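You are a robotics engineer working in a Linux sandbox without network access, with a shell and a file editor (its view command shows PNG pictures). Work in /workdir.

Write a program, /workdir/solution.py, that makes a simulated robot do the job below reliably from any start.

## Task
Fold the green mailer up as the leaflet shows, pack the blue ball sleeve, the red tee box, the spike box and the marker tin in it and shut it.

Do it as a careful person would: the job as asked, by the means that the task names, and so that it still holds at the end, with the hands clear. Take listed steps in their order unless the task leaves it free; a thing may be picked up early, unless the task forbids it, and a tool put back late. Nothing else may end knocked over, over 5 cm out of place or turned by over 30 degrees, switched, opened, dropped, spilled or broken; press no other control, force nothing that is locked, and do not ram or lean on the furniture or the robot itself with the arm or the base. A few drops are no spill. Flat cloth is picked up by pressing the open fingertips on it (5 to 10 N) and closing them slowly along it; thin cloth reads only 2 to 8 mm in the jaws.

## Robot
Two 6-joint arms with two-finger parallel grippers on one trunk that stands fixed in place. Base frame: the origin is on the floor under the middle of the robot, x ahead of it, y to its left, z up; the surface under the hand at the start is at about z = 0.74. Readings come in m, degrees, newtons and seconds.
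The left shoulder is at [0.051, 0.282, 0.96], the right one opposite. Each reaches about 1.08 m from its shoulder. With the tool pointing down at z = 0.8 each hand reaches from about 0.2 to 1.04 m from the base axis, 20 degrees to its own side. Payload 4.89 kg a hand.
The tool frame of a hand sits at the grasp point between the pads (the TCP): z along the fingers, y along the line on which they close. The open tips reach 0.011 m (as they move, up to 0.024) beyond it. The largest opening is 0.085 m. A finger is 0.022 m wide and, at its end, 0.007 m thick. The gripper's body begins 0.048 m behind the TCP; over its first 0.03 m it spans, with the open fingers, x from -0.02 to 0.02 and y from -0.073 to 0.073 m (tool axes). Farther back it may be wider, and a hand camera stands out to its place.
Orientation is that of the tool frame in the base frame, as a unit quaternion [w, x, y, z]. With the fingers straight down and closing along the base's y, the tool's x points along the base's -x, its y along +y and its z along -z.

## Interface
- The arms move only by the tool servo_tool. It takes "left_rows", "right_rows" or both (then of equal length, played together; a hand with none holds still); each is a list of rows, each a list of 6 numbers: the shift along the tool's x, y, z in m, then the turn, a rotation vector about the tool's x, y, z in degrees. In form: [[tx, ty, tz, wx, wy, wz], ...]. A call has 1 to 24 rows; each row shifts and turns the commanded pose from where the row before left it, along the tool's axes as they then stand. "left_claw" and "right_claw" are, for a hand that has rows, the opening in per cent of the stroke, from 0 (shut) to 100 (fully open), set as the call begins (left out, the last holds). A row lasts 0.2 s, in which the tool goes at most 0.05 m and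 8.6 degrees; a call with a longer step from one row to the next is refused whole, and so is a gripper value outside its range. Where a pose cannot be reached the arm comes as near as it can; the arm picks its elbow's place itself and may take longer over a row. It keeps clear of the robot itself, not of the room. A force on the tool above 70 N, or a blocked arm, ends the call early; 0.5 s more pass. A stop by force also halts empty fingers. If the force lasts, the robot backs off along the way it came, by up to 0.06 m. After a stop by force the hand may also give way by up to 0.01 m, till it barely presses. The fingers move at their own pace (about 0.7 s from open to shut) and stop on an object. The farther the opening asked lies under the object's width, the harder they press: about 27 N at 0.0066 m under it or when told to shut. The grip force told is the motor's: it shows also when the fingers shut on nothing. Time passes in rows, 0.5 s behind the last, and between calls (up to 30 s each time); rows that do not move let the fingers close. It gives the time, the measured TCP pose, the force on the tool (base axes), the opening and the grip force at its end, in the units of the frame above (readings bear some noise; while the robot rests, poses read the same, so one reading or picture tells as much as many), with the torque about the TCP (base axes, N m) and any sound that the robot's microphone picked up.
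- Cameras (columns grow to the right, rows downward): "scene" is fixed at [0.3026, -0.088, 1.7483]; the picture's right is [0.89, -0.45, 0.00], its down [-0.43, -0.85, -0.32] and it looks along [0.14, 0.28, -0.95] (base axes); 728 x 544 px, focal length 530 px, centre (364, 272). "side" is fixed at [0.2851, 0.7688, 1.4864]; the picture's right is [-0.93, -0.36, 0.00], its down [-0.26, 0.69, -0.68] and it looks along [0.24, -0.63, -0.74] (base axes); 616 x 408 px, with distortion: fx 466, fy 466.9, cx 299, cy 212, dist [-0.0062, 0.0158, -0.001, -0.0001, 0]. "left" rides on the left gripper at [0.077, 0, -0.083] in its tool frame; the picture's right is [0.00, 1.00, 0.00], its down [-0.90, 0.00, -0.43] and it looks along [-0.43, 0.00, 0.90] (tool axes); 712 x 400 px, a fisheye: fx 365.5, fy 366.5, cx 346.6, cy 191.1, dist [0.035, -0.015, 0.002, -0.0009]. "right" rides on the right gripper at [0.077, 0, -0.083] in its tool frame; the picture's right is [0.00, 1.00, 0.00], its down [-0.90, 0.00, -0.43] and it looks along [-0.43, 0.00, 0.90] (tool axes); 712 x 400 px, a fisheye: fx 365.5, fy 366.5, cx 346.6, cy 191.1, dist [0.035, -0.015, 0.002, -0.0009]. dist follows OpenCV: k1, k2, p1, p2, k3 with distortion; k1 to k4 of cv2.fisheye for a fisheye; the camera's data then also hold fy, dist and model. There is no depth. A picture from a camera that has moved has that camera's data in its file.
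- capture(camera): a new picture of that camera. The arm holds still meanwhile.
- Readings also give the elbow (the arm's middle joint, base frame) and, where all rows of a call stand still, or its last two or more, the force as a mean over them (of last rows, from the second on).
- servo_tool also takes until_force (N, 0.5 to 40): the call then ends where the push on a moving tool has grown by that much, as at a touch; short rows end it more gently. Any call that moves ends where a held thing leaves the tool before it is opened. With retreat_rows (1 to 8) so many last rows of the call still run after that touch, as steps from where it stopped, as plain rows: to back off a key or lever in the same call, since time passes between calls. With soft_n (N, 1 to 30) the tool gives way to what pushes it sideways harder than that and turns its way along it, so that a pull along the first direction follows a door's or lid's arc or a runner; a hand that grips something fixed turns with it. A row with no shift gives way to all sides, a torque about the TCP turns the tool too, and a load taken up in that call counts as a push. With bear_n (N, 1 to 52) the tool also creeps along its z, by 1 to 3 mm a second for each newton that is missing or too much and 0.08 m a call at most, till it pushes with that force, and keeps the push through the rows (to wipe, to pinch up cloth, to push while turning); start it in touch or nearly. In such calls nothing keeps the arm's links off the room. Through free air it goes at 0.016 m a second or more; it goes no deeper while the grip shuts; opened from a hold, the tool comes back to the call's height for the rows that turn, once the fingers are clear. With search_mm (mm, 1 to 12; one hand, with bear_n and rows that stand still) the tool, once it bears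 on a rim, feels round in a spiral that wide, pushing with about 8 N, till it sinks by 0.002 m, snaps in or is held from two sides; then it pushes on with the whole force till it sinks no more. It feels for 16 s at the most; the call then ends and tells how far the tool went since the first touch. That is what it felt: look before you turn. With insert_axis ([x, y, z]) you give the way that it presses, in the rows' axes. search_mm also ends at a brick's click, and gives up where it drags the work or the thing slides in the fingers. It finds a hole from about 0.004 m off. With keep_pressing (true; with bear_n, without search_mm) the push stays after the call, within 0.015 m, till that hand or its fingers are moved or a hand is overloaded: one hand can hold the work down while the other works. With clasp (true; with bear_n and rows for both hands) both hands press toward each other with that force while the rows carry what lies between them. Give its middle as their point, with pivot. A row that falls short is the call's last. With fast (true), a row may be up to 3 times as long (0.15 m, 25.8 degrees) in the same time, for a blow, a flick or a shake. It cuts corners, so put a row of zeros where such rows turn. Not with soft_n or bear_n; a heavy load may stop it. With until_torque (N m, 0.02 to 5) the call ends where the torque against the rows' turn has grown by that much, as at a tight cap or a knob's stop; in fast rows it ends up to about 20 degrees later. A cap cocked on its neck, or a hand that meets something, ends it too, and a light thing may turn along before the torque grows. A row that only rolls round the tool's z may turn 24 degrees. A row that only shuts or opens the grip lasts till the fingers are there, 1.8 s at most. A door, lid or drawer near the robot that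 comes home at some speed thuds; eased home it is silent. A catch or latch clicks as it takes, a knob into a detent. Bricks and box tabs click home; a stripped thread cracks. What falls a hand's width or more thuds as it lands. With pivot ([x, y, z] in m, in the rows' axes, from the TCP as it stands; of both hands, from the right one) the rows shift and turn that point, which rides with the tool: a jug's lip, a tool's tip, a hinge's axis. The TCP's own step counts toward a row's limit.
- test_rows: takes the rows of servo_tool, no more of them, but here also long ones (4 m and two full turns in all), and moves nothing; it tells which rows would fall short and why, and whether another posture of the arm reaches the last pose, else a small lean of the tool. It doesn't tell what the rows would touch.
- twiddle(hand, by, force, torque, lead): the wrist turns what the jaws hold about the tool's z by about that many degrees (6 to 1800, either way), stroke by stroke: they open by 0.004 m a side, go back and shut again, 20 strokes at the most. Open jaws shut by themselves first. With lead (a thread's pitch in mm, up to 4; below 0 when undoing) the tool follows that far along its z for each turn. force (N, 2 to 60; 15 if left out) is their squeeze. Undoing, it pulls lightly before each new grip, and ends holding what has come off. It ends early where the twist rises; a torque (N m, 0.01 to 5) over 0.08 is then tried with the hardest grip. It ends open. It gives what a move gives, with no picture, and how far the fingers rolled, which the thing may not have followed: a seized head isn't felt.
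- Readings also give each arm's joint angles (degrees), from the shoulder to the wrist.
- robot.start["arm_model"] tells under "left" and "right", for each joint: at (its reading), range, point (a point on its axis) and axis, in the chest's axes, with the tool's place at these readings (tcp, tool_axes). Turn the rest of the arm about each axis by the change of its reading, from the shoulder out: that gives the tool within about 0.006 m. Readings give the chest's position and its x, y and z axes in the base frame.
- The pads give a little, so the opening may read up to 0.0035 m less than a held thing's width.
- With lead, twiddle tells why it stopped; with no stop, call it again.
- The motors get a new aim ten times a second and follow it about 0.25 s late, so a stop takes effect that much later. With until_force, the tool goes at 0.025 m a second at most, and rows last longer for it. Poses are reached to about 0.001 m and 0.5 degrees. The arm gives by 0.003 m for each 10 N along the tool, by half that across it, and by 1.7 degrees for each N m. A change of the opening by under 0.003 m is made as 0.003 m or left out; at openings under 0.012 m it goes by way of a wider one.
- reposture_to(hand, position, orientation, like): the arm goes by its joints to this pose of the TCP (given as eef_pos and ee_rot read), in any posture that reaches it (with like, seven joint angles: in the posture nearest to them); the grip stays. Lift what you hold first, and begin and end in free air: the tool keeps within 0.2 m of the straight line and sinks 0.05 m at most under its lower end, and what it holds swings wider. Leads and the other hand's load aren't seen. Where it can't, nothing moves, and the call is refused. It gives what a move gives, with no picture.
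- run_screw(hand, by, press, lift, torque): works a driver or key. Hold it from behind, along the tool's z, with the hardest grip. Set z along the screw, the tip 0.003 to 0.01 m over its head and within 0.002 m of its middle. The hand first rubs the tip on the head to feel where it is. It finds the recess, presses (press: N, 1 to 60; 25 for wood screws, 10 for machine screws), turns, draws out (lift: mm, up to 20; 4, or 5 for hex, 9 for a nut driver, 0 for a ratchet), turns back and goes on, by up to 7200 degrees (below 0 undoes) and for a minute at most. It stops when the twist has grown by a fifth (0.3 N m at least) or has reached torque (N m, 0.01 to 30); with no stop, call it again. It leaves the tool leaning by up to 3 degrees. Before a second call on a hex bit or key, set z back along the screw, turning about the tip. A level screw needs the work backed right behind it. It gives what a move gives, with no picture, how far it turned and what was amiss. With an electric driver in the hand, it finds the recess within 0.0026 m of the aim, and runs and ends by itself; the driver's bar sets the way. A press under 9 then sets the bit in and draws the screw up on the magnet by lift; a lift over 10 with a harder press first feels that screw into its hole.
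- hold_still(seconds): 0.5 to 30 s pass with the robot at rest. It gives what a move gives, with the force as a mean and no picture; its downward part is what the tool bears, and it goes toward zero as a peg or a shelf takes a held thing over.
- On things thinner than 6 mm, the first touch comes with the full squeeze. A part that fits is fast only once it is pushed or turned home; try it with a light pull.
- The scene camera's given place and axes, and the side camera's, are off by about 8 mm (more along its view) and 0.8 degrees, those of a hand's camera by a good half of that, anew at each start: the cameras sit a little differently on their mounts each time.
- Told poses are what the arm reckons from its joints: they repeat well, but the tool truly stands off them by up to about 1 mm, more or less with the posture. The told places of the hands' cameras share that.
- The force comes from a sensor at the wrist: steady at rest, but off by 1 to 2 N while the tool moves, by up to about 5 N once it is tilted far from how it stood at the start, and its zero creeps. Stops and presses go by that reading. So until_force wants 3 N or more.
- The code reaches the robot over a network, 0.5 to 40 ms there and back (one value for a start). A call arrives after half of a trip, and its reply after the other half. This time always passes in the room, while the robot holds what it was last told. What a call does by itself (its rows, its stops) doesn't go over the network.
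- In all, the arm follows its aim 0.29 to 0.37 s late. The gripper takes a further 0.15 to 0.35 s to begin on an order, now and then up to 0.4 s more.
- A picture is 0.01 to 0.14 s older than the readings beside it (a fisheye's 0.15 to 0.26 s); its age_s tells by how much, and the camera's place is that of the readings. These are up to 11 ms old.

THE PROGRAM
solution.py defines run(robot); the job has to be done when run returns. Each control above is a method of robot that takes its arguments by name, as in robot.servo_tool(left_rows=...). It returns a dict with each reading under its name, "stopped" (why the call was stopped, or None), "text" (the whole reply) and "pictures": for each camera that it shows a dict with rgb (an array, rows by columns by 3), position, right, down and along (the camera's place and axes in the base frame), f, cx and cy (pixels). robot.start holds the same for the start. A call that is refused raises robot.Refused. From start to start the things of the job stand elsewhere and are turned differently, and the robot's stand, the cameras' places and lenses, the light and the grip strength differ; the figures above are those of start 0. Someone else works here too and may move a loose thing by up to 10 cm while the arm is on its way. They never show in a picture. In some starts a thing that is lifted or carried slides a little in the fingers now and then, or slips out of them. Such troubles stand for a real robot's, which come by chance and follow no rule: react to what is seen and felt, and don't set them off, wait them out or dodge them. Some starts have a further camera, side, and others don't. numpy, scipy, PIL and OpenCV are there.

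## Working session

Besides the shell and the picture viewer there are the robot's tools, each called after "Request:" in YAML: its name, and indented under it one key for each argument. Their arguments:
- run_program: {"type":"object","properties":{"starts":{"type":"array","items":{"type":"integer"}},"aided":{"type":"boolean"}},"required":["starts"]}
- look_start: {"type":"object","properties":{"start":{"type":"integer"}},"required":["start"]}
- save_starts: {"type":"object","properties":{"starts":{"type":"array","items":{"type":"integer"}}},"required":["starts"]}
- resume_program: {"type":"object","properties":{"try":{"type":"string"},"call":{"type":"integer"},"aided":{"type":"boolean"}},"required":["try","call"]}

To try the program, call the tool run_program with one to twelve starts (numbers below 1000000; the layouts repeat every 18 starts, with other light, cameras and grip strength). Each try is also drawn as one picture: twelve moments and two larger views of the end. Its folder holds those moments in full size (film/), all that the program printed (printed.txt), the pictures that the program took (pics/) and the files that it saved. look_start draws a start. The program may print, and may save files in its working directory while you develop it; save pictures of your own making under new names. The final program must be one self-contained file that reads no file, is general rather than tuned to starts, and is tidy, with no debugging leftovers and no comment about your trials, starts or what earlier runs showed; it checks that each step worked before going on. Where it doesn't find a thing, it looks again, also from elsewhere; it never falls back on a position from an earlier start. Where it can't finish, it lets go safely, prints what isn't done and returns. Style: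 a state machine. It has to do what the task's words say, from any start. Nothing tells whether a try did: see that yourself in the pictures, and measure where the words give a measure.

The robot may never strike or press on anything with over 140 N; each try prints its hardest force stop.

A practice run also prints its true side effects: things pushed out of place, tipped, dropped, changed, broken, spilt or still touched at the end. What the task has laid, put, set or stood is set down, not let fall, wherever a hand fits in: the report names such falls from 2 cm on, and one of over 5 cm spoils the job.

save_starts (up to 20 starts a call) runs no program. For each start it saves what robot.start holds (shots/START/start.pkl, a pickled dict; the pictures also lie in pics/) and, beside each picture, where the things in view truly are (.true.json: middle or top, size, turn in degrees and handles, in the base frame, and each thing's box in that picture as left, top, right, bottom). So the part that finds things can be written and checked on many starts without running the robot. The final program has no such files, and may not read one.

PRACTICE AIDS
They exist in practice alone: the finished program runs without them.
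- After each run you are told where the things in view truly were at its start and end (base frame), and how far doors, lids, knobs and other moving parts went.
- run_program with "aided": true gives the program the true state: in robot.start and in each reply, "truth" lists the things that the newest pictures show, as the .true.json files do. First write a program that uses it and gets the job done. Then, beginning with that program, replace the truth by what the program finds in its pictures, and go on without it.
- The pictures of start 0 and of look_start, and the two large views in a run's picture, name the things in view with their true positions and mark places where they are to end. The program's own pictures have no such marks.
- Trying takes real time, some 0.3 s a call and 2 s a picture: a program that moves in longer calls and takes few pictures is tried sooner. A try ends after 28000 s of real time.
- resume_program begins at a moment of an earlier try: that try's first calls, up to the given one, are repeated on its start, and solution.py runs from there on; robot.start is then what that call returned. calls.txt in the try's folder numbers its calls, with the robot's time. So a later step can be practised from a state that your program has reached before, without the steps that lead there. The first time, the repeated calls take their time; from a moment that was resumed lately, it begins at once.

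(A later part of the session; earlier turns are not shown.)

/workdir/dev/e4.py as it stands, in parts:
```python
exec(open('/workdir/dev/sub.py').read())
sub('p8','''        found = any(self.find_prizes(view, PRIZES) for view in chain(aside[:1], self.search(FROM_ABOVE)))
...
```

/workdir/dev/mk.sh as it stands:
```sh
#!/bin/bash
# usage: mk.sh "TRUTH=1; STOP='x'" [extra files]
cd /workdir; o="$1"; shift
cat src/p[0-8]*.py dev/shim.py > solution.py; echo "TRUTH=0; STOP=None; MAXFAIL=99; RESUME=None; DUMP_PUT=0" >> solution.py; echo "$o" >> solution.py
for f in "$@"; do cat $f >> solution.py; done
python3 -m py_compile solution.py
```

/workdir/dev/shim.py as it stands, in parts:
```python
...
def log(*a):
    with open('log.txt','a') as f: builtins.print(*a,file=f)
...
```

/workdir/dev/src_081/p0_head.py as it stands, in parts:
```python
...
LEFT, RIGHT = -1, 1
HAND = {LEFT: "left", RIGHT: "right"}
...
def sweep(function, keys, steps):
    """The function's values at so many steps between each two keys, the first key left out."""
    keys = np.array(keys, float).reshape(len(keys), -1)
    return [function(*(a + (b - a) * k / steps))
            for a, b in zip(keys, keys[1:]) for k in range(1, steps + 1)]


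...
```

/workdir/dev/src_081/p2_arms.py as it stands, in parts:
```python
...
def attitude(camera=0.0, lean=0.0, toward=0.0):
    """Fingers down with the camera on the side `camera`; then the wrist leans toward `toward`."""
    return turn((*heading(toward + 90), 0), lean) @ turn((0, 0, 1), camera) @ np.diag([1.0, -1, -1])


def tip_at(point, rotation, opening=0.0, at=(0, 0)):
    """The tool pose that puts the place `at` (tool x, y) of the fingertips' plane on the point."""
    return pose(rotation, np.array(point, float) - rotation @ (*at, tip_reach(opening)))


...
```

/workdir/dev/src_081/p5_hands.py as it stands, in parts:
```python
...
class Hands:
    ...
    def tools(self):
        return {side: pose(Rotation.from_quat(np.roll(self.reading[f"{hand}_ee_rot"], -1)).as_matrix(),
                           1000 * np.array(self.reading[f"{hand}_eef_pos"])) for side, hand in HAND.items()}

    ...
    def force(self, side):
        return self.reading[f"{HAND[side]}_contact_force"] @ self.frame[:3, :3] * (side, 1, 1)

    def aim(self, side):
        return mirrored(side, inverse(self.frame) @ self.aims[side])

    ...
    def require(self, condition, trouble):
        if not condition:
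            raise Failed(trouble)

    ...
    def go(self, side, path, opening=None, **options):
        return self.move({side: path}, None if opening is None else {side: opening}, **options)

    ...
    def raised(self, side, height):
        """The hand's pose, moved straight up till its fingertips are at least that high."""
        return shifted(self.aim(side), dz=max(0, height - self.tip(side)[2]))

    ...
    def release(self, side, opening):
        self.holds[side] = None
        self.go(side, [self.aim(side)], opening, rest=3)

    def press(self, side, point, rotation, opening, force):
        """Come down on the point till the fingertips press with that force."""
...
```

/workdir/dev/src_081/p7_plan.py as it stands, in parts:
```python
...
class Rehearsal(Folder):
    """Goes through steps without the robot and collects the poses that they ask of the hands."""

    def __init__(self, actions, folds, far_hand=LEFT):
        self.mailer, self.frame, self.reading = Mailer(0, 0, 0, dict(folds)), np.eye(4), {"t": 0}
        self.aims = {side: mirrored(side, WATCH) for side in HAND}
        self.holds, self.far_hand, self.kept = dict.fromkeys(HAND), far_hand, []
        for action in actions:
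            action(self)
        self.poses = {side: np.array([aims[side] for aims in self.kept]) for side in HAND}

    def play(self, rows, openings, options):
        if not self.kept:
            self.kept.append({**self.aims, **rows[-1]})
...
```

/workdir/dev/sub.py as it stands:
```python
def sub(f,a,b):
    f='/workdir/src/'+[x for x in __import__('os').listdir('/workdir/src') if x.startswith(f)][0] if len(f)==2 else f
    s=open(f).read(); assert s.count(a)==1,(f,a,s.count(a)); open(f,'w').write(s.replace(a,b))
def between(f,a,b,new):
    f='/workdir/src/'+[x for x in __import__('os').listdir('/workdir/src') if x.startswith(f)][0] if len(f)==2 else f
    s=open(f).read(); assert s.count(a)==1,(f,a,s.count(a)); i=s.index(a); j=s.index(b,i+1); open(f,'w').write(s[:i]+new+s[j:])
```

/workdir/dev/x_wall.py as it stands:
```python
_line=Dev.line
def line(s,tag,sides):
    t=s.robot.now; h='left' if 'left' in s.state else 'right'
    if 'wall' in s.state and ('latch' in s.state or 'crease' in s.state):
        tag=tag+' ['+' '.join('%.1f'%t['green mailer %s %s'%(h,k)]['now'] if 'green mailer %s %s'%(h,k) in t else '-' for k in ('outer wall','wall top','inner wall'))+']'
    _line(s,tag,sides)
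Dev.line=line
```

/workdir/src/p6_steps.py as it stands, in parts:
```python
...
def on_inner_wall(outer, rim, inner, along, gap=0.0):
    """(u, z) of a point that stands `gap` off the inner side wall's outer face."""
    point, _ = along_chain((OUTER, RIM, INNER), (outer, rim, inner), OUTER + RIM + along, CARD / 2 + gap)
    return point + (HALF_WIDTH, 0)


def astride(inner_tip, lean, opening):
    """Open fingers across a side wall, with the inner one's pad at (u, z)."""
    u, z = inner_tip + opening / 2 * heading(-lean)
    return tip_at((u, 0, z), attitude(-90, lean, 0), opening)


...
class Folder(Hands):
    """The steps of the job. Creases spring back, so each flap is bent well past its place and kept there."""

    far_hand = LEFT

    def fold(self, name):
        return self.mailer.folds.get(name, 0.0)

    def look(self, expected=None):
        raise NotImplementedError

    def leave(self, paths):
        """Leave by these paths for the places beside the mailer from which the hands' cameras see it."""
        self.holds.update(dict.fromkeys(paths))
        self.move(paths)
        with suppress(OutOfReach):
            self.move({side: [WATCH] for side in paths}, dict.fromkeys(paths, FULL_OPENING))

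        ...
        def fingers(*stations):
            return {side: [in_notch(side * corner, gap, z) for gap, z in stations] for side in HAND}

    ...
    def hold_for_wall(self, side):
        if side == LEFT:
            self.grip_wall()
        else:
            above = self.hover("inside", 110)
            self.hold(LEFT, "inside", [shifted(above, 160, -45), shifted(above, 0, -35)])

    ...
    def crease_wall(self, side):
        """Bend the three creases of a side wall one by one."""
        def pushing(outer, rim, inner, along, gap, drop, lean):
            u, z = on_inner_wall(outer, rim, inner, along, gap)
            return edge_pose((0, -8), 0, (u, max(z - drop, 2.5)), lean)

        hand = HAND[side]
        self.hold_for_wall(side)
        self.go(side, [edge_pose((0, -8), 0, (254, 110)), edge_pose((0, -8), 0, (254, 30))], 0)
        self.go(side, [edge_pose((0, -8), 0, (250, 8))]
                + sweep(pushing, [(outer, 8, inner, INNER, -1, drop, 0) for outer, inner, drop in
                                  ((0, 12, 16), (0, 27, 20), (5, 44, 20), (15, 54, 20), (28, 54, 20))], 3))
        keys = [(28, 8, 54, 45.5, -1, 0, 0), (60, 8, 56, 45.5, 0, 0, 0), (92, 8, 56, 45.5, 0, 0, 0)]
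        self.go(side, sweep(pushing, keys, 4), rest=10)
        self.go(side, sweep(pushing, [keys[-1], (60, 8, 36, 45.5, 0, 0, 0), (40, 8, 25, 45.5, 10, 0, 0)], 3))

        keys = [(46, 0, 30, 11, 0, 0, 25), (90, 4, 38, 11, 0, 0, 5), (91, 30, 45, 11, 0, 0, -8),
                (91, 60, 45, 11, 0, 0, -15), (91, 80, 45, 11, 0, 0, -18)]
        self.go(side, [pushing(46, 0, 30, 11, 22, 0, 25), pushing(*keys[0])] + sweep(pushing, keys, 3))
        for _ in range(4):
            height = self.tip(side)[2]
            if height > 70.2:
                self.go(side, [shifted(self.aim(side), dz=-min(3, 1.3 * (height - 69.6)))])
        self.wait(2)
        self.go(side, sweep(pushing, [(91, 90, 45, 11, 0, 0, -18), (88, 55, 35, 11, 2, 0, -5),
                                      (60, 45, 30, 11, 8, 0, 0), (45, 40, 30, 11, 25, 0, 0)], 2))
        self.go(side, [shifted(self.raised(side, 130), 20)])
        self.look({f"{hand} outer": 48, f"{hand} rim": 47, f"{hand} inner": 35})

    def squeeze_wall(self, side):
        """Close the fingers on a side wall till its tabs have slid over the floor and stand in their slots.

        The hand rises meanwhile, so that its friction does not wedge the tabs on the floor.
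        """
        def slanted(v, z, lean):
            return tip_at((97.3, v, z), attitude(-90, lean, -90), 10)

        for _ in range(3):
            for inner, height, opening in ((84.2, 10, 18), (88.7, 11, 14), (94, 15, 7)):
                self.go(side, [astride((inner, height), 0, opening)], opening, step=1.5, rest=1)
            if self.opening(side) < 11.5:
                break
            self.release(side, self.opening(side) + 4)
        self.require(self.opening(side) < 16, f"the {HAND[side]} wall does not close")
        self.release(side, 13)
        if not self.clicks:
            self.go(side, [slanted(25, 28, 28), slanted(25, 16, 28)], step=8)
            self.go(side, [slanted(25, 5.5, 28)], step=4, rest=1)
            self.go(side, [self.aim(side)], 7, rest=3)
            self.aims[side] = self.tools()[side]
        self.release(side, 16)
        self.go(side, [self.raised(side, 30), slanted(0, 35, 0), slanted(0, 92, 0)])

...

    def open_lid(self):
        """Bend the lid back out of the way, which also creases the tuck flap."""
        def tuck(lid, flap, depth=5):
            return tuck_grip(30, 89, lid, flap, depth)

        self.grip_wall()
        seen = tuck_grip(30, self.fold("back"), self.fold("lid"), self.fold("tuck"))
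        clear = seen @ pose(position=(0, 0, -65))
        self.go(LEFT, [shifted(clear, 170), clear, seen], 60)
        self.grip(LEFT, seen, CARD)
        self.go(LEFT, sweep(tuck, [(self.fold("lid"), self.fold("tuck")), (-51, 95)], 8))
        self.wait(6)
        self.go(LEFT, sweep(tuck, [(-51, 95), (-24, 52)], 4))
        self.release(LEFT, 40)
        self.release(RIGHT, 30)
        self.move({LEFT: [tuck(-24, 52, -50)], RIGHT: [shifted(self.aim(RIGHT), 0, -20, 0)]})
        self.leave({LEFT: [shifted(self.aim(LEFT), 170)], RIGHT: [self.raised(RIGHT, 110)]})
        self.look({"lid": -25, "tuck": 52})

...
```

```bash
cd /workdir; for d in runs/085_*; do echo $d; cat $d/printed.txt; awk '/===== latch/{p=1} /===== (lift|open)/{p=0} p' $d/log.txt | grep -v " latch_wall \| leave " | cut -c1-150; done
```

```text
runs/085_start243
===== latch the right wall #246 t402
#254 t419 squeeze_wall [89.1 79.8 89.2] R(91.0 0.7 13.7) F(-6.9 -0.5 6.8) w20.0 Rri=80 Rin=89 | -1 0 1 y-0 t0 (l19)
#255 t421 squeeze_wall [89.6 70.6 104.5] R(94.5 0.5 12.5) F(0.3 -0.7 0.6) w14.4 Rou=90 Rri=71 Rin=104 | -1 0 1 y-0 t0 (l3) stopped in row 3 (right han
#256 t422 squeeze_wall [89.6 70.6 104.5] L(40.8 -2.3 4.4) F(0.9 -6.3 26.2) w0.0 | -0 1 1 y-0 t0
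#257 t423 squeeze_wall [89.6 70.6 104.5] R(94.9 -0.2 12.1) F(-1.8 1.3 0.8) w14.4 | -0 1 1 y-0 t0 (l27)
#258 t424 squeeze_wall [89.9 70.7 109.4] R(97.3 0.0 12.0) F(-0.8 0.1 -5.1) w9.2 Rin=109 | -0 1 1 y-0 t0 (l27)
#259 t426 release [89.8 74.6 104.5] R(97.3 -0.3 12.5) F(0.8 0.3 -1.0) w12.9 Rri=75 Rin=104 | -0 1 1 y-0 t0 (l27)
#260 t428 squeeze_wall [89.7 77.7 101.6] R(97.4 25.2 16.2) F(2.5 0.0 -0.5) w12.9 Rri=78 Rin=102 | -0 1 1 y-0 t0 (l27)
#261 t430 squeeze_wall [90.1 81.3 98.0] R(96.8 25.3 11.6) F(2.3 -1.0 11.5) w12.9 Rri=81 Rin=98 | -0 1 1 y-0 t0 (l26) heard: click, click
#262 t432 squeeze_wall [89.8 83.6 96.8] R(97.0 25.2 11.2) F(3.6 -2.8 11.1) w9.2 Rri=84 | -0 1 1 y-0 t0 (l26)
#263 t434 release [89.6 83.6 95.7] R(97.3 25.0 11.7) F(2.5 0.7 2.0) w16.3 Rin=96 | -0 1 1 y-0 t0 (l26)
#264 t436 squeeze_wall [89.6 83.6 95.7] R(98.3 -0.7 86.1) F(0.9 0.9 -0.8) w16.3 | -0 1 1 y-0 t0 (l26)
#265 t438 press_wall [89.6 83.6 95.7] R(97.8 -0.7 86.2) F(1.3 0.8 -0.9) w0.0 | -0 1 1 y-0 t0 (l26)
#266 t439 press [89.6 83.6 95.7] R(96.3 0.6 74.3) F(0.7 0.7 -0.5) w0.0 | -0 1 1 y-0 t0 (l26)
#267 t441 press [90.4 83.7 95.7] R(95.3 0.1 70.3) F(2.1 -3.6 15.0) w0.0 | -0 1 1 y-0 t0 (l25)
#268 t442 press [90.4 86.9 93.4] R(95.2 0.2 70.0) F(2.8 -4.5 18.8) w0.0 Rri=87 Rin=93 | -0 1 1 y-0 t0 (l25)
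#269 t443 press [90.4 88.8 91.5] R(95.1 0.2 69.8) F(3.3 -5.0 21.2) w0.0 | -0 2 1 y-0 t0 (l25)
   LOOK v22 err (1.4 -0.5 0.1) seen 0.92 Lbaea=98/90 Lfrea=90/97 Rin=97/92
===== latch the left wall #313 t500
#321 t518 squeeze_wall [89.9 69.3 109.4] L(93.7 0.0 9.3) F(0.7 -0.2 0.2) w18.1 Lri=69 Lin=109 | -0 1 2 y-0 t0 stopped in row 4 (left hand): the held t
#322 t518 squeeze_wall [89.9 69.3 109.4] R(97.5 -0.0 34.9) F(1.2 0.9 -0.8) w9.6 | -0 1 2 y-0 t0
#323 t519 squeeze_wall [89.9 69.3 109.4] L(93.9 -0.2 10.2) F(0.3 -0.2 0.2) w18.1 | -0 -0 2 y-0 t0
#324 t520 squeeze_wall [89.9 69.3 109.4] L(95.7 -0.1 11.2) F(0.3 -0.5 0.0) w14.1 | -0 -0 2 y-0 t0
#325 t522 squeeze_wall [90.0 70.1 110.0] L(97.7 0.1 14.1) F(0.9 0.1 -1.5) w9.2 | -0 -0 3 y-0 t1
#326 t524 release [89.9 69.3 109.5] L(97.7 0.3 15.1) F(0.4 -0.1 0.1) w12.9 | -0 -0 2 y-0 t0
#327 t525 squeeze_wall [89.9 69.3 109.5] L(97.5 24.7 15.8) F(-0.2 -0.2 0.8) w12.9 | -0 -0 2 y-0 t0
#328 t527 squeeze_wall [89.9 69.6 109.2] L(97.2 24.7 12.5) F(1.2 -3.4 16.4) w12.9 | -0 -0 2 y-0 t0
#329 t528 squeeze_wall [90.0 71.5 108.6] L(97.5 24.6 12.3) F(1.7 -5.6 15.5) w9.2 Lri=72 | -0 -0 2 y-0 t0
#330 t531 release [89.8 74.8 104.3] L(97.6 24.6 12.6) F(-0.0 -0.6 1.5) w15.5 Lri=75 Lin=104 | -0 1 2 y-0 t0
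#331 t533 squeeze_wall [89.8 74.8 104.3] L(97.4 -0.6 84.6) F(0.2 -0.2 -0.3) w15.5 | -0 -0 2 y-0 t0
#332 t534 press_wall [89.8 74.8 104.3] L(97.4 -0.6 85.0) F(0.2 -0.2 0.0) w0.0 | -0 -0 2 y-0 t0
#333 t535 press [89.8 74.8 104.3] L(95.8 0.5 74.1) F(-0.0 0.0 0.2) w0.0 | -0 -0 2 y-0 t0
#334 t537 press [90.2 81.5 98.0] L(95.0 0.3 70.3) F(-0.0 -5.1 16.6) w0.0 Lri=82 Lin=98 | -0 -0 2 y-0 t0 heard: click, click
#335 t538 press [90.0 84.0 96.4] L(95.2 0.4 70.0) F(-0.2 -5.9 18.9) w0.0 Lri=84 | -0 -0 2 y-0 t0
#336 t539 press [89.8 87.1 93.3] L(95.4 0.5 69.8) F(-0.3 -6.7 20.7) w0.0 Lri=87 Lin=93 | -0 -0 2 y-0 t0
   LOOK v26 err (0.1 -0.3 0.1) seen 0.88
runs/085_start250
latch the left wall: the tabs of the left wall do not click home
===== latch the right wall #219 t362
#227 t379 squeeze_wall [89.0 84.7 82.0] R(91.2 0.1 11.4) F(-5.1 -0.7 3.7) w22.7 Rri=85 Rin=82 | -0 -1 1 y1 t0 (l20)
#228 t381 squeeze_wall [89.4 72.8 100.3] R(94.4 -0.1 11.6) F(-3.3 -0.1 4.4) w16.6 Rri=73 Rin=100 | -0 -1 1 y1 t0 (l20)
#229 t383 squeeze_wall [90.0 69.7 110.3] R(97.8 0.1 12.0) F(-1.9 0.4 -5.7) w9.4 Rri=70 Rin=110 | -0 -1 2 y1 t0 (l20)
#230 t385 release [89.7 75.4 103.8] R(97.9 -0.0 12.0) F(-0.5 0.8 -0.3) w13.0 Rri=75 Rin=104 | -0 -1 1 y1 t0 (l20)
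#231 t387 squeeze_wall [89.7 75.8 103.4] R(97.2 25.3 15.4) F(-1.1 -0.3 1.2) w13.0 | -0 -1 1 y1 t0 (l20)
#232 t389 squeeze_wall [90.4 85.5 93.9] R(95.9 24.3 9.9) F(0.8 0.5 15.4) w13.0 Rri=86 Rin=94 | -0 -1 1 y1 t0 (l19) heard: click, click
#233 t391 squeeze_wall [89.6 86.4 94.0] R(97.6 24.4 10.0) F(4.0 -0.2 16.8) w9.7 | -0 -1 1 y1 t0 (l19)
#234 t394 release [89.6 86.1 93.3] R(97.9 23.9 10.5) F(-1.3 -0.4 1.7) w15.8 | -0 -1 1 y1 t0 (l20)
#235 t396 squeeze_wall [89.6 86.1 93.3] R(97.5 -0.7 86.0) F(0.1 0.3 -0.4) w15.8 | -0 -1 1 y1 t0 (l19)
#236 t397 press_wall [89.6 86.1 93.3] R(97.4 0.1 86.4) F(0.4 0.8 -0.1) w0.0 | -0 -1 1 y1 t0 (l20)
#237 t398 press [89.6 86.1 93.3] R(96.4 -0.3 73.9) F(0.0 0.8 0.3) w0.0 | -0 -1 1 y1 t0 (l20)
#238 t400 press [90.4 86.5 93.3] R(95.2 0.4 68.9) F(2.9 -0.4 16.3) w0.0 | -0 -1 1 y1 t0 (l19)
#239 t401 press [90.4 90.6 89.8] R(95.0 0.4 68.5) F(3.7 1.5 20.8) w0.0 Rri=91 Rin=90 | -0 -1 1 y1 t0 (l19)
   LOOK v20 err (2.2 -0.5 0.2) seen 0.94 Lbaea=97/91 Rri=83/90 Rin=97/90
===== latch the left wall #282 t459
#290 t476 squeeze_wall [89.1 83.7 83.4] L(92.7 0.0 11.8) F(-3.8 -0.0 6.9) w22.3 Lri=84 Lin=83 | -1 -0 1 y-0 t0
#291 t478 squeeze_wall [89.3 75.2 96.4] L(95.0 0.0 12.1) F(-4.7 0.5 4.3) w18.0 Lri=75 Lin=96 | -1 -0 2 y-0 t0 (r4)
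#292 t479 squeeze_wall [90.0 70.6 109.5] L(98.1 0.6 14.2) F(0.0 -0.2 -0.8) w9.4 Lri=71 Lin=110 | -0 0 3 y-0 t0
#293 t481 release [89.8 69.4 108.4] L(98.0 0.6 14.1) F(-0.6 -0.1 0.0) w13.0 | -0 0 2 y-0 t0
#294 t482 squeeze_wall [89.8 69.5 108.3] L(97.6 25.1 15.5) F(1.5 -2.0 -0.5) w13.0 | -1 1 2 y-0 t0
#295 t484 squeeze_wall [89.8 69.7 108.0] L(97.9 24.6 11.5) F(-2.1 -2.7 21.9) w13.0 | -1 1 2 y-0 t0
#296 t486 squeeze_wall [89.8 69.7 108.2] L(97.5 24.6 11.5) F(-0.2 -3.4 20.4) w11.5 | -1 1 2 y-0 t0
#297 t488 release [89.9 69.3 109.6] L(97.1 24.3 12.1) F(0.7 -1.1 4.0) w15.8 | -1 1 2 y-0 t0
#298 t490 squeeze_wall [89.9 69.3 109.6] L(97.3 -0.8 84.9) F(-0.4 -0.2 -0.3) w15.8 | -0 0 2 y-0 t0
#299 t492 press_wall [89.9 69.3 109.5] L(97.7 -0.2 85.7) F(-0.6 0.1 -0.3) w0.0 | -0 0 2 y-0 t0
#300 t493 press [89.9 69.3 109.5] L(95.4 -0.1 73.7) F(0.3 0.1 0.4) w0.0 | -0 0 2 y-0 t0
#301 t494 press [89.9 69.8 109.0] L(95.4 0.3 70.7) F(-1.0 -5.2 24.5) w0.0 | -0 0 2 y-0 t0
#302 t495 press [89.9 69.4 109.4] L(93.6 -0.2 73.5) F(0.1 0.0 0.8) w0.0 | -0 0 2 y-0 t0
#303 t497 press [89.9 69.5 109.3] L(93.2 0.3 69.7) F(-2.3 -5.0 27.5) w0.0 | -0 0 2 y-0 t0
!! latch the left wall: the tabs of the left wall do not click home
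===== RECOVER latch the left wall
#304 t498 as_far_as_possible [89.9 69.4 109.3] L(93.6 -0.2 103.9) F(0.1 -0.3 0.0) w0.0 | -0 0 2 y-0 t0
#305 t499 as_far_as_possible [- - -] L(93.6 0.5 280.7) F(0.0 -0.2 -0.5) w0.0 | -0 0 2 y-0 t0
#306 t500 as_far_as_possible [- - -] L(205.6 1.0 280.7) F(0.1 0.2 -0.3) w0.0 | -0 0 2 y-0 t0
#307 t503 as_far_as_possible [- - -] L(204.9 -14.0 179.3) F(0.1 -1.3 1.5) w85.0 | -0 0 2 y-0 t0
#308 t505 release [- - -] R(97.5 -0.4 35.6) F(-0.3 0.4 -0.6) w31.7 Rri=88 | -0 0 1 y-0 t0
#309 t506 as_far_as_possible [- - -] R(97.5 -0.3 80.3) F(-0.4 0.3 -1.0) w31.7 | -0 0 1 y-0 t0
#310 t508 as_far_as_possible [89.9 69.4 109.2] R(96.8 -0.6 280.2) F(0.2 0.7 -0.7) w31.7 | -0 0 1 y-0 t0
#311 t509 as_far_as_possible [89.9 69.4 109.2] R(204.6 -0.2 280.0) F(-0.5 0.1 -0.3) w31.7 | -0 0 1 y-0 t0
#312 t512 as_far_as_possible [89.9 69.4 109.2] R(204.8 -15.0 180.4) F(1.1 -1.9 -0.1) w85.3 | -0 0 1 y-0 t0
#313 t513 as_far_as_possible [89.9 69.4 109.2] L(204.9 -14.2 179.3) F(0.4 -1.9 0.8) w85.0 | -0 0 1 y-0 t0
#314 t514 as_far_as_possible [89.9 69.4 109.2] R(205.0 -14.9 180.5) F(0.6 -1.9 0.0) w85.3 | -0 0 1 y-0 t0
   LOOK v24 err (2.5 -0.5 0.1) seen 0.89 Lbaea=99/90 Lri=46/69 Lin=32/109 Rri=83/88 Rin=97/91
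===== crease the left wall #318 t514
#319 t522 grip_wall [- - -] R(97.6 -0.2 36.4) F(0.2 0.8 0.2) w32.4 | -2 0 1 y-0 t0
#320 t524 grip [- - -] R(97.4 -0.1 35.4) F(0.3 0.7 0.2) w9.7 Rin=92 | -1 0 2 y-0 t0
#321 t526 crease_wall [- 48.6 -] L(264.3 -7.8 29.4) F(0.2 -0.5 1.3) w0.0 Lri=49 | -0 0 2 y-0 t0
#322 t530 crease_wall [50.8 48.6 65.1] L(176.8 -8.1 82.1) F(0.3 0.2 -0.2) w0.0 Lou=51 Lin=65 | -0 0 2 y-0 t0
#323 t534 crease_wall [- - 65.1] L(66.5 -8.4 95.7) F(0.4 -0.2 0.2) w0.0 | -0 0 2 y-0 t0
#324 t536 crease_wall [50.6 48.6 65.1] L(192.0 -7.3 89.9) F(-0.5 -0.4 0.0) w0.0 | -0 0 2 y-0 t0
#325 t540 crease_wall [- 44.1 75.2] L(92.2 -7.6 74.2) F(-0.1 -5.1 15.6) w0.0 Lri=44 Lin=75 | -0 0 1 y-0 t0
#326 t540 crease_wall [- 39.3 80.0] L(92.1 -7.6 73.8) F(-1.8 -5.8 23.0) w0.0 Lri=39 Lin=80 | -0 0 1 y-0 t0
#327 t541 crease_wall [- 34.8 84.5] L(92.0 -7.8 73.8) F(-1.9 -9.0 32.0) w0.0 Lbaea=92 Lri=35 Lin=84 | -0 0 1 y-0 t0
#328 t542 crease_wall [- 31.2 88.1] L(91.7 -7.7 73.7) F(-1.5 -9.7 39.0) w0.0 Lbaea=94 Lfrea=94 Lri=31 Lin=88 | -0 0 1 y-0 t0
#329 t543 crease_wall [- 29.0 90.2] L(91.4 -7.4 73.4) F(-1.3 -10.8 45.1) w0.0 Lbaea=98 Lfrea=98 Lri=29 Lin=90 | -0 0 1 y-0 t0 (r3)
#331 t547 crease_wall [51.0 44.3 65.2] L(179.0 -7.7 76.9) F(-0.1 -0.0 0.3) w0.0 Lri=44 Lin=65 | -0 0 2 y-0 t0
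#332 t548 crease_wall [- 44.3 -] L(199.2 -7.7 130.0) F(-0.3 -0.1 0.0) w0.0 | -0 0 2 y-0 t0
   LOOK v25 err (0.5 -0.3 0.0) seen 0.88 Lfrea=94/103 Lri=68/44 Lin=48/65 Rri=83/88
===== latch the left wall #336 t549
#344 t567 squeeze_wall [89.3 74.3 97.5] L(93.5 -0.5 9.6) F(0.8 0.1 1.5) w18.0 Lri=74 Lin=98 | 0 -0 2 y-0 t0
#345 t568 squeeze_wall [89.5 71.8 102.1] L(95.4 -0.5 9.6) F(-0.5 -0.8 0.8) w15.5 Lri=72 Lin=102 | -0 0 1 y-0 t0
#346 t570 squeeze_wall [90.0 69.5 110.5] L(97.9 -0.4 13.1) F(2.3 0.1 -0.9) w9.4 Lri=70 Lin=110 | -0 0 3 y-0 t1 (r3)
#347 t571 release [89.7 69.4 107.1] L(96.9 0.1 14.2) F(-0.7 0.2 -0.1) w13.0 Lin=107 | -1 0 2 y-0 t0
#348 t573 squeeze_wall [89.7 69.7 106.4] L(96.3 24.4 15.6) F(1.1 -1.3 1.2) w13.3 | -0 0 2 y-0 t0
#349 t575 squeeze_wall [89.7 69.9 106.2] L(96.6 24.5 11.5) F(0.5 -2.1 21.2) w13.7 | -1 0 1 y-0 t0
#350 t576 squeeze_wall [89.8 69.7 106.9] L(97.3 23.5 11.3) F(0.6 -7.0 28.6) w13.0 | -1 0 2 y-0 t0 (r4)
#351 t579 release [89.8 72.4 106.7] L(98.0 23.2 11.9) F(1.1 -1.2 -0.9) w15.8 Lri=72 | -0 0 2 y-0 t0
#352 t581 squeeze_wall [89.8 72.4 106.7] L(96.9 -0.3 85.3) F(-0.3 -0.3 -0.4) w15.8 | -0 0 2 y-0 t0
#353 t583 press_wall [89.8 72.4 106.7] L(97.4 0.5 84.3) F(-0.0 -0.5 -0.1) w0.0 | -0 0 2 y-0 t0
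#354 t584 press [89.8 72.4 106.7] L(95.7 -0.1 75.1) F(0.3 -1.0 1.4) w0.0 | -0 0 2 y-0 t0
#355 t586 press [89.6 82.5 96.8] L(95.6 0.0 69.6) F(-1.4 -4.0 19.1) w0.0 Lri=82 Lin=97 | -0 0 2 y-0 t0 heard: click, click
#356 t587 press [89.6 86.7 93.7] L(95.5 0.1 69.2) F(-1.5 -5.2 22.1) w0.0 Lri=87 Lin=94 | -0 0 2 y-0 t0
   LOOK v26 err (0.5 -0.3 0.0) seen 0.72
```

```bash
cd /workdir; for d in runs/085_start243 runs/085_start250 runs/069_start146; do grep "crease_wall" $d/log.txt | grep -o "[LR]([0-9. -]*) F([0-9. -]*)" | awk '{gsub(/[()]/," "); if ($4>66 && $4<76 && $2<100) printf "%s z%s F%s; ", $1,$4,$8}'; echo; done; grep -h -A3 "squeeze_wall [LR](9[0-9.]* 2[3-6]" runs/06[5-9]*/log.txt runs/077*/log.txt | grep -o "[LR](9[0-9.]* 2[3-6][0-9.]* 1[0-3].*F([0-9. -]*) w[0-9.]*" | awk '{gsub(/[()]/," "); printf "%s:%s/%s ", $1,$8,$9}' | fold -w 200
```

```text
R z74.0 F8.4; R z71.6 F10.1; R z69.2 F10.5; L z73.6 F11.3; L z71.5 F11.9; L z68.8 F12.2; 
R z72.9 F10.5; R z70.4 F11.3; R z69.3 F10.9; L z72.9 F10.8; L z70.0 F11.5; L z74.2 F15.6; L z73.8 F23.0; L z73.8 F32.0; L z73.7 F39.0; L z73.4 F45.1; 
R z73.8 F10.1; R z71.5 F11.7; R z69.0 F13.2; L z72.8 F10.3; L z70.1 F10.2; 
L:13.5/w12.3 L:13.0/w9.5 L:1.3/w16.1 R:11.4/w12.7 R:11.5/w9.7 R:2.0/w15.5 L:16.2/w12.7 L:16.2/w9.7 L:1.3/w16.0 R:15.1/w12.7 R:14.6/w9.5 R:-0.5/w16.0 L:16.2/w13.5 L:15.7/w9.5 L:0.4/w16.0 R:13.4/w12.5 R
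:13.0/w9.2 R:0.6/w16.5 L:14.6/w13.5 L:12.9/w9.6 L:0.7/w15.5 R:14.5/w12.6 R:14.5/w9.6 R:2.6/w15.9 L:16.8/w12.9 L:17.5/w9.2 L:2.2/w15.5 R:11.6/w13.2 R:12.6/w9.7 R:1.2/w15.9 L:18.2/w12.7 L:18.5/w10.5 L:2
.5/w15.7 R:17.1/w12.7 R:18.1/w9.5 R:3.2/w16.5 L:22.4/w12.7 L:18.4/w9.2 L:0.1/w15.5 R:12.3/w12.8 R:13.7/w9.7 R:0.2/w15.5 L:17.9/w12.4 L:17.5/w9.7 L:1.4/w16.0 R:15.2/w13.2 R:15.6/w9.6 R:2.5/w16.0 L:20.4
/w13.6 L:19.6/w9.2 L:1.9/w15.6 R:14.4/w13.3 R:14.5/w9.6 R:2.6/w15.9 L:12.7/w12.9 L:12.0/w9.2 L:0.7/w16.3 R:12.4/w13.2 R:12.3/w9.5 R:1.8/w15.5 L:16.5/w13.5 L:15.7/w9.5 L:1.3/w16.0 R:12.9/w13.7 R:13.1/w
9.5 R:3.3/w16.0 L:21.4/w12.3 L:21.6/w10.9 L:0.0/w15.7 R:16.5/w12.9 R:18.2/w9.4 R:1.3/w15.6 L:17.1/w13.3 L:14.7/w9.7 L:2.9/w16.0 
```

```bash
cd /workdir; cat > /tmp/ed.py <<'E'
import sys; sys.path.insert(0,'/workdir/dev')
from sub import *
sub('p6','''            if height > 70.2:
''','''            if height > 70.2 and self.force(side)[2] < 20:
''')
between('p6','    def squeeze_wall','    def open_lid','''    def double_wall(self, side):
        """Fold a creased side wall together over the ears, between the open fingers."""
        def folding(outer, rim, inner, lean, gap):
            return astride(on_inner_wall(outer, rim, inner, 40, gap), lean, opening)

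        def closing(rim, inner, along, height):
            tip = on_inner_wall(90, rim, inner, along)
            out, up = (102.3, height) - tip
            return tip, max(0, np.degrees(np.arctan2(-up, out))), np.hypot(out, up)

        _, lean, opening = closing(53, 41, 40, 29)
        self.go(side, [self.raised(side, 130), folding(50, 48, 33, 50, 50), folding(50, 48, 33, 50, 12)], opening)
        self.go(side, sweep(folding, [(50, 48, 33, 50, 12), (50, 48, 33, 50, 0), (70, 50, 35, 46, 0),
                                      (90, 53, 41, lean, 0)], 3))
        for key in ((68, 47, 40, 29), (75, 55, 44, 26), (80, 64, 50, 21), (82, 73, 56, 16), (82, 82, 61, 11)):
            tip, lean, opening = closing(*key)
            self.go(side, [astride(tip, lean, opening)], opening)

    def squeeze_wall(self, side):
        """Close the fingers on a side wall till its tabs have slid over the floor and stand in their slots.

        The hand rises meanwhile, so that its friction does not wedge the tabs on the floor. Then it
        squeezes again while it bears on the wall's top, and eases off if the tabs stick short of the slots.
        """
        def slanted(v, z, lean):
            return tip_at((97.3, v, z), attitude(-90, lean, -90), 10)

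        for _ in range(3):
            for inner, height, opening in ((84.2, 10, 18), (88.7, 11, 14), (94, 15, 7)):
                self.go(side, [astride((inner, height), 0, opening)], opening, step=1.5, rest=1)
            if self.opening(side) < 11.5:
                break
            self.release(side, self.opening(side) + 4)
        self.require(self.opening(side) < 16, f"the {HAND[side]} wall does not close")
        self.release(side, 13)
        if not self.clicks:
            self.go(side, [slanted(25, 28, 28), slanted(25, 16, 28)], step=8)
            self.go(side, [slanted(25, 5.5, 28)], step=4, rest=1)
            self.go(side, [self.aim(side)], 7, rest=3)
            for height in (7.5, 9, 10.5):
                if self.opening(side) > 10 and not self.clicks:
                    self.go(side, [slanted(25, height, 28)], rest=2)
            self.aims[side] = self.tools()[side]
        self.release(side, 16)
        self.go(side, [self.raised(side, 30), slanted(0, 35, 0), slanted(0, 92, 0)])

    def press_wall(self, side):
        """Press on the wall's top. The fingers shut first, lest they pinch it instead."""
        self.go(side, [self.aim(side)], 0, rest=3)
        self.require(self.opening(side) < 1.5, "the fingers do not shut above the wall")
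        self.aims[side] = self.tools()[side]
        self.press(side, (96, 0, 70), attitude(-90), 0, 22)
        if not self.clicks:
            self.press(side, (94, 0, 70), attitude(-90), 0, 29)
        self.go(side, [self.raised(side, 100)])

    def latch_wall(self, side):
        """Fold a creased side wall together and press it till its tabs click into the floor."""
        hand, self.clicks = HAND[side], 0
        self.hold_for_wall(side)
        for _ in range(self.latch_tries):
            self.double_wall(side)
            self.squeeze_wall(side)
            self.press_wall(side)
            if self.clicks:
                break
        self.require(self.clicks, f"the tabs of the {hand} wall do not click home")
        self.mailer.folds.update({f"{hand} outer": 90, f"{hand} rim": 83, f"{hand} inner": 97,
                                  f"{hand} back ear": 90, f"{hand} front ear": 90, "front": 89, "back": 89})
        self.leave({each: [self.raised(each, 115)] for each in {side, LEFT}})
        self.look()

''')
sub('p6','''    far_hand = LEFT

''','''    far_hand, latch_tries = LEFT, 3

''')
sub('p7','''that they ask of the hands."""

''','''that they ask of the hands."""

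    latch_tries = 1

''')
E
python3 /tmp/ed.py; cat > dev/x_twice.py <<'E'
_pw=Folder.press_wall
_sq=Folder.squeeze_wall
def squeeze_wall(s,side):
    if isinstance(s,Dev) and side==RIGHT and not getattr(s,'skipped',0):
        for inner, height, opening in ((84.2, 10, 18), (88.7, 11, 14), (94, 15, 7)):
            s.go(side, [astride((inner, height), 0, opening)], opening, step=1.5, rest=1)
        s.release(side,16); s.go(side,[s.raised(side,92)]); return
    _sq(s,side)
def press_wall(s,side):
    if isinstance(s,Dev) and side==RIGHT and not getattr(s,'skipped',0):
        s.skipped=1; s.go(side,[s.aim(side)],0,rest=3); log('SKIPPED PRESS'); return
    _pw(s,side)
Folder.press_wall=press_wall; Folder.squeeze_wall=squeeze_wall
E
dev/mk.sh "MAXFAIL=3; STOP='open the lid'" dev/x_wall.py dev/x_twice.py; ls runs/085_start250/*.pkl runs/085_start243/*.pkl | tr '\n' ' '
```

```text
runs/085_start243/s0000.pkl runs/085_start243/s0015.pkl runs/085_start243/s0073.pkl runs/085_start243/s0083.pkl runs/085_start243/s0112.pkl runs/085_start243/s0158.pkl runs/085_start243/s0168.pkl runs/085_start243/s0184.pkl runs/085_start243/s0194.pkl runs/085_start243/s0205.pkl runs/085_start243/s0232.pkl runs/085_start243/s0246.pkl runs/085_start243/s0275.pkl runs/085_start243/s0299.pkl runs/085_start243/s0313.pkl runs/085_start243/s0342.pkl runs/085_start250/s0000.pkl runs/085_start250/s0015.pkl runs/085_start250/s0071.pkl runs/085_start250/s0081.pkl runs/085_start250/s0102.pkl runs/085_start250/s0132.pkl runs/085_start250/s0142.pkl runs/085_start250/s0158.pkl runs/085_start250/s0168.pkl runs/085_start250/s0179.pkl runs/085_start250/s0205.pkl runs/085_start250/s0219.pkl runs/085_start250/s0245.pkl runs/085_start250/s0269.pkl runs/085_start250/s0282.pkl runs/085_start250/s0318.pkl runs/085_start250/s0336.pkl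 runs/085_start250/s0362.pkl 
```

```bash
cd /workdir; dev/mk.sh "MAXFAIL=3; STOP='open the lid'; RESUME=('085_start250',219)" dev/x_wall.py dev/x_twice.py
```

```text
(no output)
```

Request:
resume_program:
  try: "085_start250"
  call: 219
  aided: true

```text
start 250: the program ran to its end; ended at 524 s after 106 calls; force stops 0; side effects: prize box right side is still touched; prize box right inner is still touched; picture: runs/086_start250/film.png
truly, at the start (base frame, m): green mailer middle [0.356, 0.176, 0.741], turned -124.0 degrees; blue ball sleeve middle [0.525, -0.218, 0.772], turned -90.0 degrees; green mailer inside top [0.36, 0.174, 0.743], turned -124.0 degrees; red tee box middle [0.447, -0.218, 0.76], turned -90.0 degrees; spike box middle [0.37, -0.174, 0.762], turned -90.0 degrees; marker tin middle [0.371, -0.265, 0.759], turned -90.0 degrees; mailer leaflet middle [0.822, 0.179, 0.873], turned -97.0 degrees; green mailer left lid wing middle [0.568, 0.171, 0.741], turned to 0.0 degrees (shut 90.0, open 0.0); green mailer left back ear middle [0.498, 0.228, 0.741], turned to 0.0 degrees (shut 90.0, open 0.0); green mailer tuck flap middle [0.574, 0.029, 0.741], turned to -0.0 degrees (shut 90.0, open 0.0); green mailer lid middle [0.504, 0.076, 0.741], turned to -0.0 degrees (shut 90.0, open 0.0); green mailer back wall middle [0.431, 0.126, 0.741], turned to -0.0 degrees (shut 90.0, open 0.0); green mailer left wall top middle [0.452, 0.318, 0.741], turned to 0.0 degrees (shut 90.0, open 0.0); green mailer left outer wall middle [0.432, 0.288, 0.741], turned to -0.0 degrees (shut 90.0, open 0.0); green mailer left inner wall middle [0.473, 0.348, 0.741], turned to 0.0 degrees (shut 90.0, open 0.0); prize goods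 board middle [0.447, -0.218, 0.744], turned -90.0 degrees
truly, at the end (base frame, m): green mailer middle [0.431, 0.161, 0.741], turned -116.0 degrees; blue ball sleeve middle [0.525, -0.218, 0.772], turned -90.0 degrees; green mailer inside top [0.435, 0.159, 0.743], turned -116.0 degrees; red tee box middle [0.447, -0.218, 0.76], turned -90.0 degrees; spike box middle [0.37, -0.174, 0.762], turned -90.0 degrees; marker tin middle [0.371, -0.265, 0.759], turned -90.0 degrees; green mailer right wall top middle [0.389, 0.073, 0.809], turned to 88.3 degrees (shut 90.0, open 0.0); green mailer right inner wall middle [0.39, 0.076, 0.776], turned to 92.1 degrees (shut 90.0, open 0.0); green mailer right outer wall middle [0.387, 0.07, 0.775], turned to 89.6 degrees (shut 90.0, open 0.0); green mailer right front ear middle [0.36, 0.087, 0.774], turned to 89.5 degrees (shut 90.0, open 0.0); green mailer right back ear middle [0.417, 0.059, 0.774], turned to 89.5 degrees (shut 90.0, open 0.0); green mailer right lid wing middle [0.433, 0.033, 0.863], turned to 0.1 degrees (shut 90.0, open 0.0); green mailer back wall middle [0.483, 0.136, 0.775], turned to 89.2 degrees (shut 90.0, open 0.0); green mailer front wall middle [0.38, 0.186, 0.775], turned to 89.2 degrees (shut 90.0, open 0.0); green mailer lid middle [0.483, 0.136, 0.863], turned to 1.0 degrees (shut 90.0, open 0.0); green mailer left lid wing middle [0.533, 0.239, 0.863], turned to 0.0 degrees (shut 90.0, open 0.0)
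truly, parts that move: green mailer left lid wing turns from 90 (shut) to 0 (open) degrees: 0 at the start, 0 to 0.1 on the way, 0 at the end; green mailer left back ear turns from 90 (shut) to 0 (open) degrees: 0 at the start, -15.7 to 154.5 on the way, 89.5 at the end; green mailer tuck flap turns from 90 (shut) to 0 (open) degrees: -0 at the start, -38 to 2.8 on the way, 2.4 at the end; green mailer lid turns from 90 (shut) to 0 (open) degrees: -0 at the start, -26.9 to 10.7 on the way, 1 at the end; green mailer back wall turns from 90 (shut) to 0 (open) degrees: -0 at the start, -0 to 149.7 on the way, 89.2 at the end; green mailer left wall top turns from 90 (shut) to 0 (open) degrees: 0 at the start, -0.6 to 85 on the way, 84.7 at the end; green mailer left outer wall turns from 90 (shut) to 0 (open) degrees: -0 at the start, -0.4 to 90 on the way, 89.6 at the end; green mailer left inner wall turns from 90 (shut) to 0 (open) degrees: 0 at the start, 0 to 111.1 on the way, 94.7 at the end
```

```bash
cd /workdir; for d in runs/086_*; do echo $d; cat $d/printed.txt; awk '/===== latch/{p=1} /===== (lift|open)/{p=0} p' $d/log.txt | grep -v " leave " | cut -c1-140; done
```

```text
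runs/086_start250
===== latch the right wall #219 t362
#220 t368 double_wall [48.5 46.3 34.1] R(147.4 -0.5 74.5) F(2.6 -3.9 -0.8) w64.4 ba=89 fr=88 Lbaea=91 Lfrea=96 Rbaea=91 Rfrea=93 Rou=48 Rri=
#221 t370 double_wall [84.3 56.5 39.4] R(79.4 -0.5 50.6) F(4.1 -3.1 1.0) w64.8 Rou=84 Rri=56 Rin=39 | -1 -0 1 y1 t0 (l20)
#222 t372 double_wall [87.0 69.0 45.5] R(80.0 -0.1 41.7) F(1.8 -2.2 0.6) w52.9 Rou=87 Rri=69 Rin=46 | -1 -0 1 y1 t0 (l20)
#223 t374 double_wall [85.9 77.5 51.6] R(80.9 -0.4 33.9) F(0.7 -1.2 1.3) w47.5 Rfrea=90 Rri=78 Rin=52 | -1 -0 1 y1 t0 (l20)
#224 t375 double_wall [87.9 85.5 57.4] R(82.8 -0.5 24.5) F(0.2 -0.6 1.4) w40.3 Rri=86 Rin=57 | -1 -0 1 y1 t0 (l19)
#225 t376 double_wall [88.7 89.6 64.2] R(85.3 0.4 16.2) F(-0.9 0.8 0.1) w34.9 Rri=90 Rin=64 | -1 -0 1 y1 t0 (l20)
#226 t378 double_wall [89.2 96.8 65.2] R(88.0 -0.4 11.4) F(-1.9 1.1 2.2) w27.4 Rou=89 Rri=97 | -1 -0 1 y1 t0 (l20)
#227 t380 squeeze_wall [89.0 84.2 82.7] R(90.7 -0.0 11.3) F(-4.4 -0.2 6.4) w22.7 Rri=84 Rin=83 | -0 -1 1 y1 t0 (l20)
#228 t382 squeeze_wall [89.5 71.9 102.0] R(94.3 -0.1 11.4) F(-3.0 -0.2 5.2) w15.5 Rri=72 Rin=102 | -0 -1 1 y1 t0 (l19)
#229 t384 squeeze_wall [90.0 70.5 109.6] R(97.4 -0.2 11.2) F(-1.6 1.0 -5.9) w9.4 Rin=110 | -0 -1 2 y1 t0 (l20)
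#230 t386 release [89.7 75.4 103.8] R(97.5 -0.4 11.1) F(-0.2 0.7 0.0) w15.8 Rri=75 Rin=104 | -0 -1 1 y1 t0 (l20)
#231 t387 squeeze_wall [89.7 75.7 103.5] R(96.8 -0.2 94.1) F(-0.0 0.5 -0.7) w15.8 | -0 -1 1 y1 t0 (l19)
#232 t389 press_wall [89.7 76.0 103.2] R(96.9 -0.4 94.5) F(-0.1 0.7 -1.2) w0.0 | -0 -1 1 y1 t0 (l20)
SKIPPED PRESS
#233 t392 double_wall [89.7 76.2 103.0] R(148.1 -0.7 72.8) F(2.5 -4.3 -0.9) w63.7 | -0 -1 1 y1 t0 (l20)
#234 t394 double_wall [89.7 76.3 102.9] R(78.3 -0.7 48.5) F(1.9 -3.4 -0.4) w63.7 | -0 -1 1 y1 t0 (l20)
#235 t396 double_wall [89.7 77.0 102.2] R(79.6 0.3 41.1) F(1.6 -2.2 -0.2) w52.9 | -0 -1 1 y1 t0 (l19)
#236 t396 double_wall [89.7 77.6 101.7] R(81.3 -0.1 32.9) F(1.0 -1.7 0.2) w46.8 Rri=78 Rin=102 | -0 -1 1 y1 t0 (l19)
#237 t398 double_wall [89.7 77.9 101.4] R(82.4 -0.3 23.9) F(0.4 -0.6 0.1) w40.7 | -0 -1 1 y1 t0 (l20)
#238 t399 double_wall [89.7 78.0 101.2] R(85.6 0.0 16.0) F(0.0 -0.1 0.2) w33.5 | -0 -1 1 y1 t0 (l20)
#239 t400 double_wall [89.7 78.0 101.2] R(89.1 0.1 9.5) F(0.2 0.8 -0.4) w26.6 | -0 -1 1 y1 t0 (l20)
#240 t402 squeeze_wall [89.7 78.5 100.7] R(93.4 -0.3 8.0) F(-0.3 0.5 0.2) w17.6 | -0 -1 1 y1 t0 (l20)
#241 t403 squeeze_wall [89.7 78.5 100.7] R(96.1 -0.3 9.3) F(-0.1 0.4 -0.4) w13.7 | -0 -1 1 y1 t0 (l20)
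#242 t405 squeeze_wall [89.7 79.3 101.0] R(97.6 -0.4 13.6) F(-0.5 1.0 -5.9) w9.7 | -0 -1 1 y1 t0 (l20)
#243 t408 release [89.7 79.4 99.9] R(97.7 0.0 11.8) F(0.4 1.3 -0.3) w13.3 | -0 -1 1 y1 t0 (l19)
#244 t410 squeeze_wall [89.7 79.4 99.9] R(97.4 24.9 14.3) F(-0.9 -0.6 1.0) w13.3 | -0 -1 1 y1 t0 (l20)
#245 t411 squeeze_wall [90.4 84.8 94.6] R(96.0 24.2 10.3) F(1.1 -0.1 15.6) w13.3 Rri=85 Rin=95 | -0 -1 1 y1 t0 (l19) heard: click, click
#246 t413 squeeze_wall [90.1 85.9 94.4] R(97.2 23.9 10.0) F(5.3 0.5 15.8) w9.7 | -0 -1 1 y1 t0 (l19)
#247 t416 release [89.6 85.7 93.6] R(97.7 23.5 10.5) F(-0.3 -0.0 1.2) w15.8 | -0 -1 1 y1 t0 (l20)
#248 t418 squeeze_wall [89.6 85.7 93.6] R(97.7 0.1 85.9) F(-0.1 0.8 -0.6) w15.8 | -0 -1 1 y1 t0 (l20)
#249 t420 press_wall [89.6 85.7 93.6] R(97.8 0.0 86.1) F(-0.0 0.8 -0.6) w0.0 | -0 -1 1 y1 t0 (l20)
#250 t421 press [89.6 85.7 93.6] R(96.6 -0.7 73.9) F(-0.5 0.8 0.6) w0.0 | -0 -1 1 y1 t0 (l20)
#251 t422 press [90.4 86.1 93.5] R(95.0 0.5 69.1) F(3.0 0.2 16.3) w0.0 | -0 -1 1 y1 t0 (l19)
#252 t423 press [90.4 89.1 91.2] R(95.0 0.5 68.7) F(1.2 0.5 20.4) w0.0 Rri=89 Rin=91 | -0 -1 1 y1 t0 (l19)
#253 t424 press_wall [89.6 88.5 90.8] R(96.4 -0.1 91.7) F(0.1 0.8 -0.2) w0.0 | -0 -1 1 y1 t0 (l21)
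   LOOK v20 err (2.4 -0.6 0.3) seen 0.93 Lbaea=97/91 Rri=83/88 Rin=97/91
===== latch the left wall #296 t481
#297 t487 double_wall [47.7 39.3 37.1] L(148.1 -0.3 74.7) F(0.6 -1.8 1.4) w63.7 | -0 -0 2 y0 t0
#298 t489 double_wall [85.1 49.8 46.2] L(79.6 0.0 50.9) F(1.9 -2.0 1.0) w64.1 Lou=85 Lri=50 Lin=46 | -0 -0 2 y0 t0
#299 t490 double_wall [89.7 60.4 53.7] L(80.4 0.2 42.8) F(0.4 -0.8 1.9) w50.8 Lou=90 Lri=60 Lin=54 | -0 -0 2 y0 t0
#300 t492 double_wall [87.4 67.7 60.6] L(81.4 -0.4 35.1) F(0.8 -0.6 2.2) w47.2 Lou=87 Lri=68 Lin=61 | -0 -0 2 y0 t0
#301 t493 double_wall [87.3 74.3 67.8] L(83.5 -0.2 26.6) F(0.9 0.3 2.1) w40.3 Lfrea=92 Lri=74 Lin=68 | -0 -0 2 y0 t0
#302 t494 double_wall [88.3 79.5 73.8] L(86.0 0.0 18.3) F(0.1 -0.4 1.3) w33.8 Lri=80 Lin=74 | -0 -0 1 y0 t0
#303 t496 double_wall [88.9 84.7 77.7] L(89.5 0.0 11.5) F(-0.6 -0.1 1.4) w27.4 Lfrea=89 Lri=85 Lin=78 | -0 -0 1 y0 t0
#304 t497 squeeze_wall [89.1 80.0 88.9] L(93.1 0.4 11.6) F(-3.4 -0.7 6.8) w20.9 Lri=80 Lin=89 | -1 -1 1 y0 t0 (r3)
#305 t499 squeeze_wall [89.4 72.8 100.4] L(95.3 0.1 11.9) F(-4.0 -0.4 4.4) w16.6 Lou=89 Lri=73 Lin=100 | -1 -1 1 y0 t0 (r3)
#306 t500 squeeze_wall [90.0 68.9 111.1] L(98.4 -0.5 13.9) F(-0.3 0.5 -1.2) w9.4 Lri=69 Lin=111 | -1 -1 3 y0 t1
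#307 t502 release [89.8 69.0 108.3] L(98.0 -0.2 14.3) F(-0.9 -0.0 -0.6) w13.3 Lin=108 | -1 -1 2 y0 t0
#308 t504 squeeze_wall [89.7 69.5 107.1] L(97.1 25.3 15.8) F(-1.7 -2.1 0.9) w13.3 | -1 1 2 y0 t0
#309 t505 squeeze_wall [89.7 69.7 107.0] L(97.1 24.4 11.7) F(-1.8 -4.4 19.7) w13.7 | -1 1 1 y0 t0 (r4)
#310 t507 squeeze_wall [89.8 69.7 108.3] L(97.6 24.3 11.6) F(-1.4 -7.1 24.4) w11.5 | -1 1 2 y0 t0 (r4)
#311 t508 squeeze_wall [89.9 69.5 108.8] L(98.2 24.0 11.7) F(-1.8 -0.7 8.8) w11.2 | -1 0 2 y0 t0 (r4)
#312 t509 squeeze_wall [89.9 72.1 108.0] L(98.2 24.5 11.8) F(-0.6 -2.7 12.2) w9.7 Lri=72 | -1 1 2 y0 t0
#313 t511 release [89.6 80.6 98.7] L(97.9 24.7 11.2) F(-2.0 -1.4 7.7) w15.8 Lri=81 Lin=99 | -1 1 2 y0 t0 (r3) heard: click, click
#314 t513 squeeze_wall [89.6 80.6 98.7] L(98.2 -0.9 88.8) F(0.1 -0.4 -0.6) w15.8 | -1 1 2 y0 t0
#315 t515 press_wall [89.6 80.6 98.7] L(98.3 -0.5 88.9) F(0.0 -0.4 0.0) w0.0 | -0 -0 1 y0 t0
#316 t516 press [89.6 80.6 98.7] L(96.0 0.1 74.0) F(0.0 -0.4 1.3) w0.0 | -0 -0 1 y0 t0
#317 t518 press [89.6 81.1 98.2] L(95.9 0.0 69.7) F(-1.0 -4.4 19.2) w0.0 | -0 -0 2 y0 t0
#318 t519 press [89.6 85.0 94.8] L(95.8 0.1 69.3) F(-1.2 -5.4 22.8) w0.0 Lri=85 Lin=95 | -0 -0 2 y0 t0
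#319 t519 press_wall [89.6 84.7 94.7] L(96.1 0.2 91.9) F(0.4 -0.4 0.3) w0.0 | -0 -0 2 y0 t0
   LOOK v24 err (0.4 -0.0 0.1) seen 0.70 Rri=83/88
```

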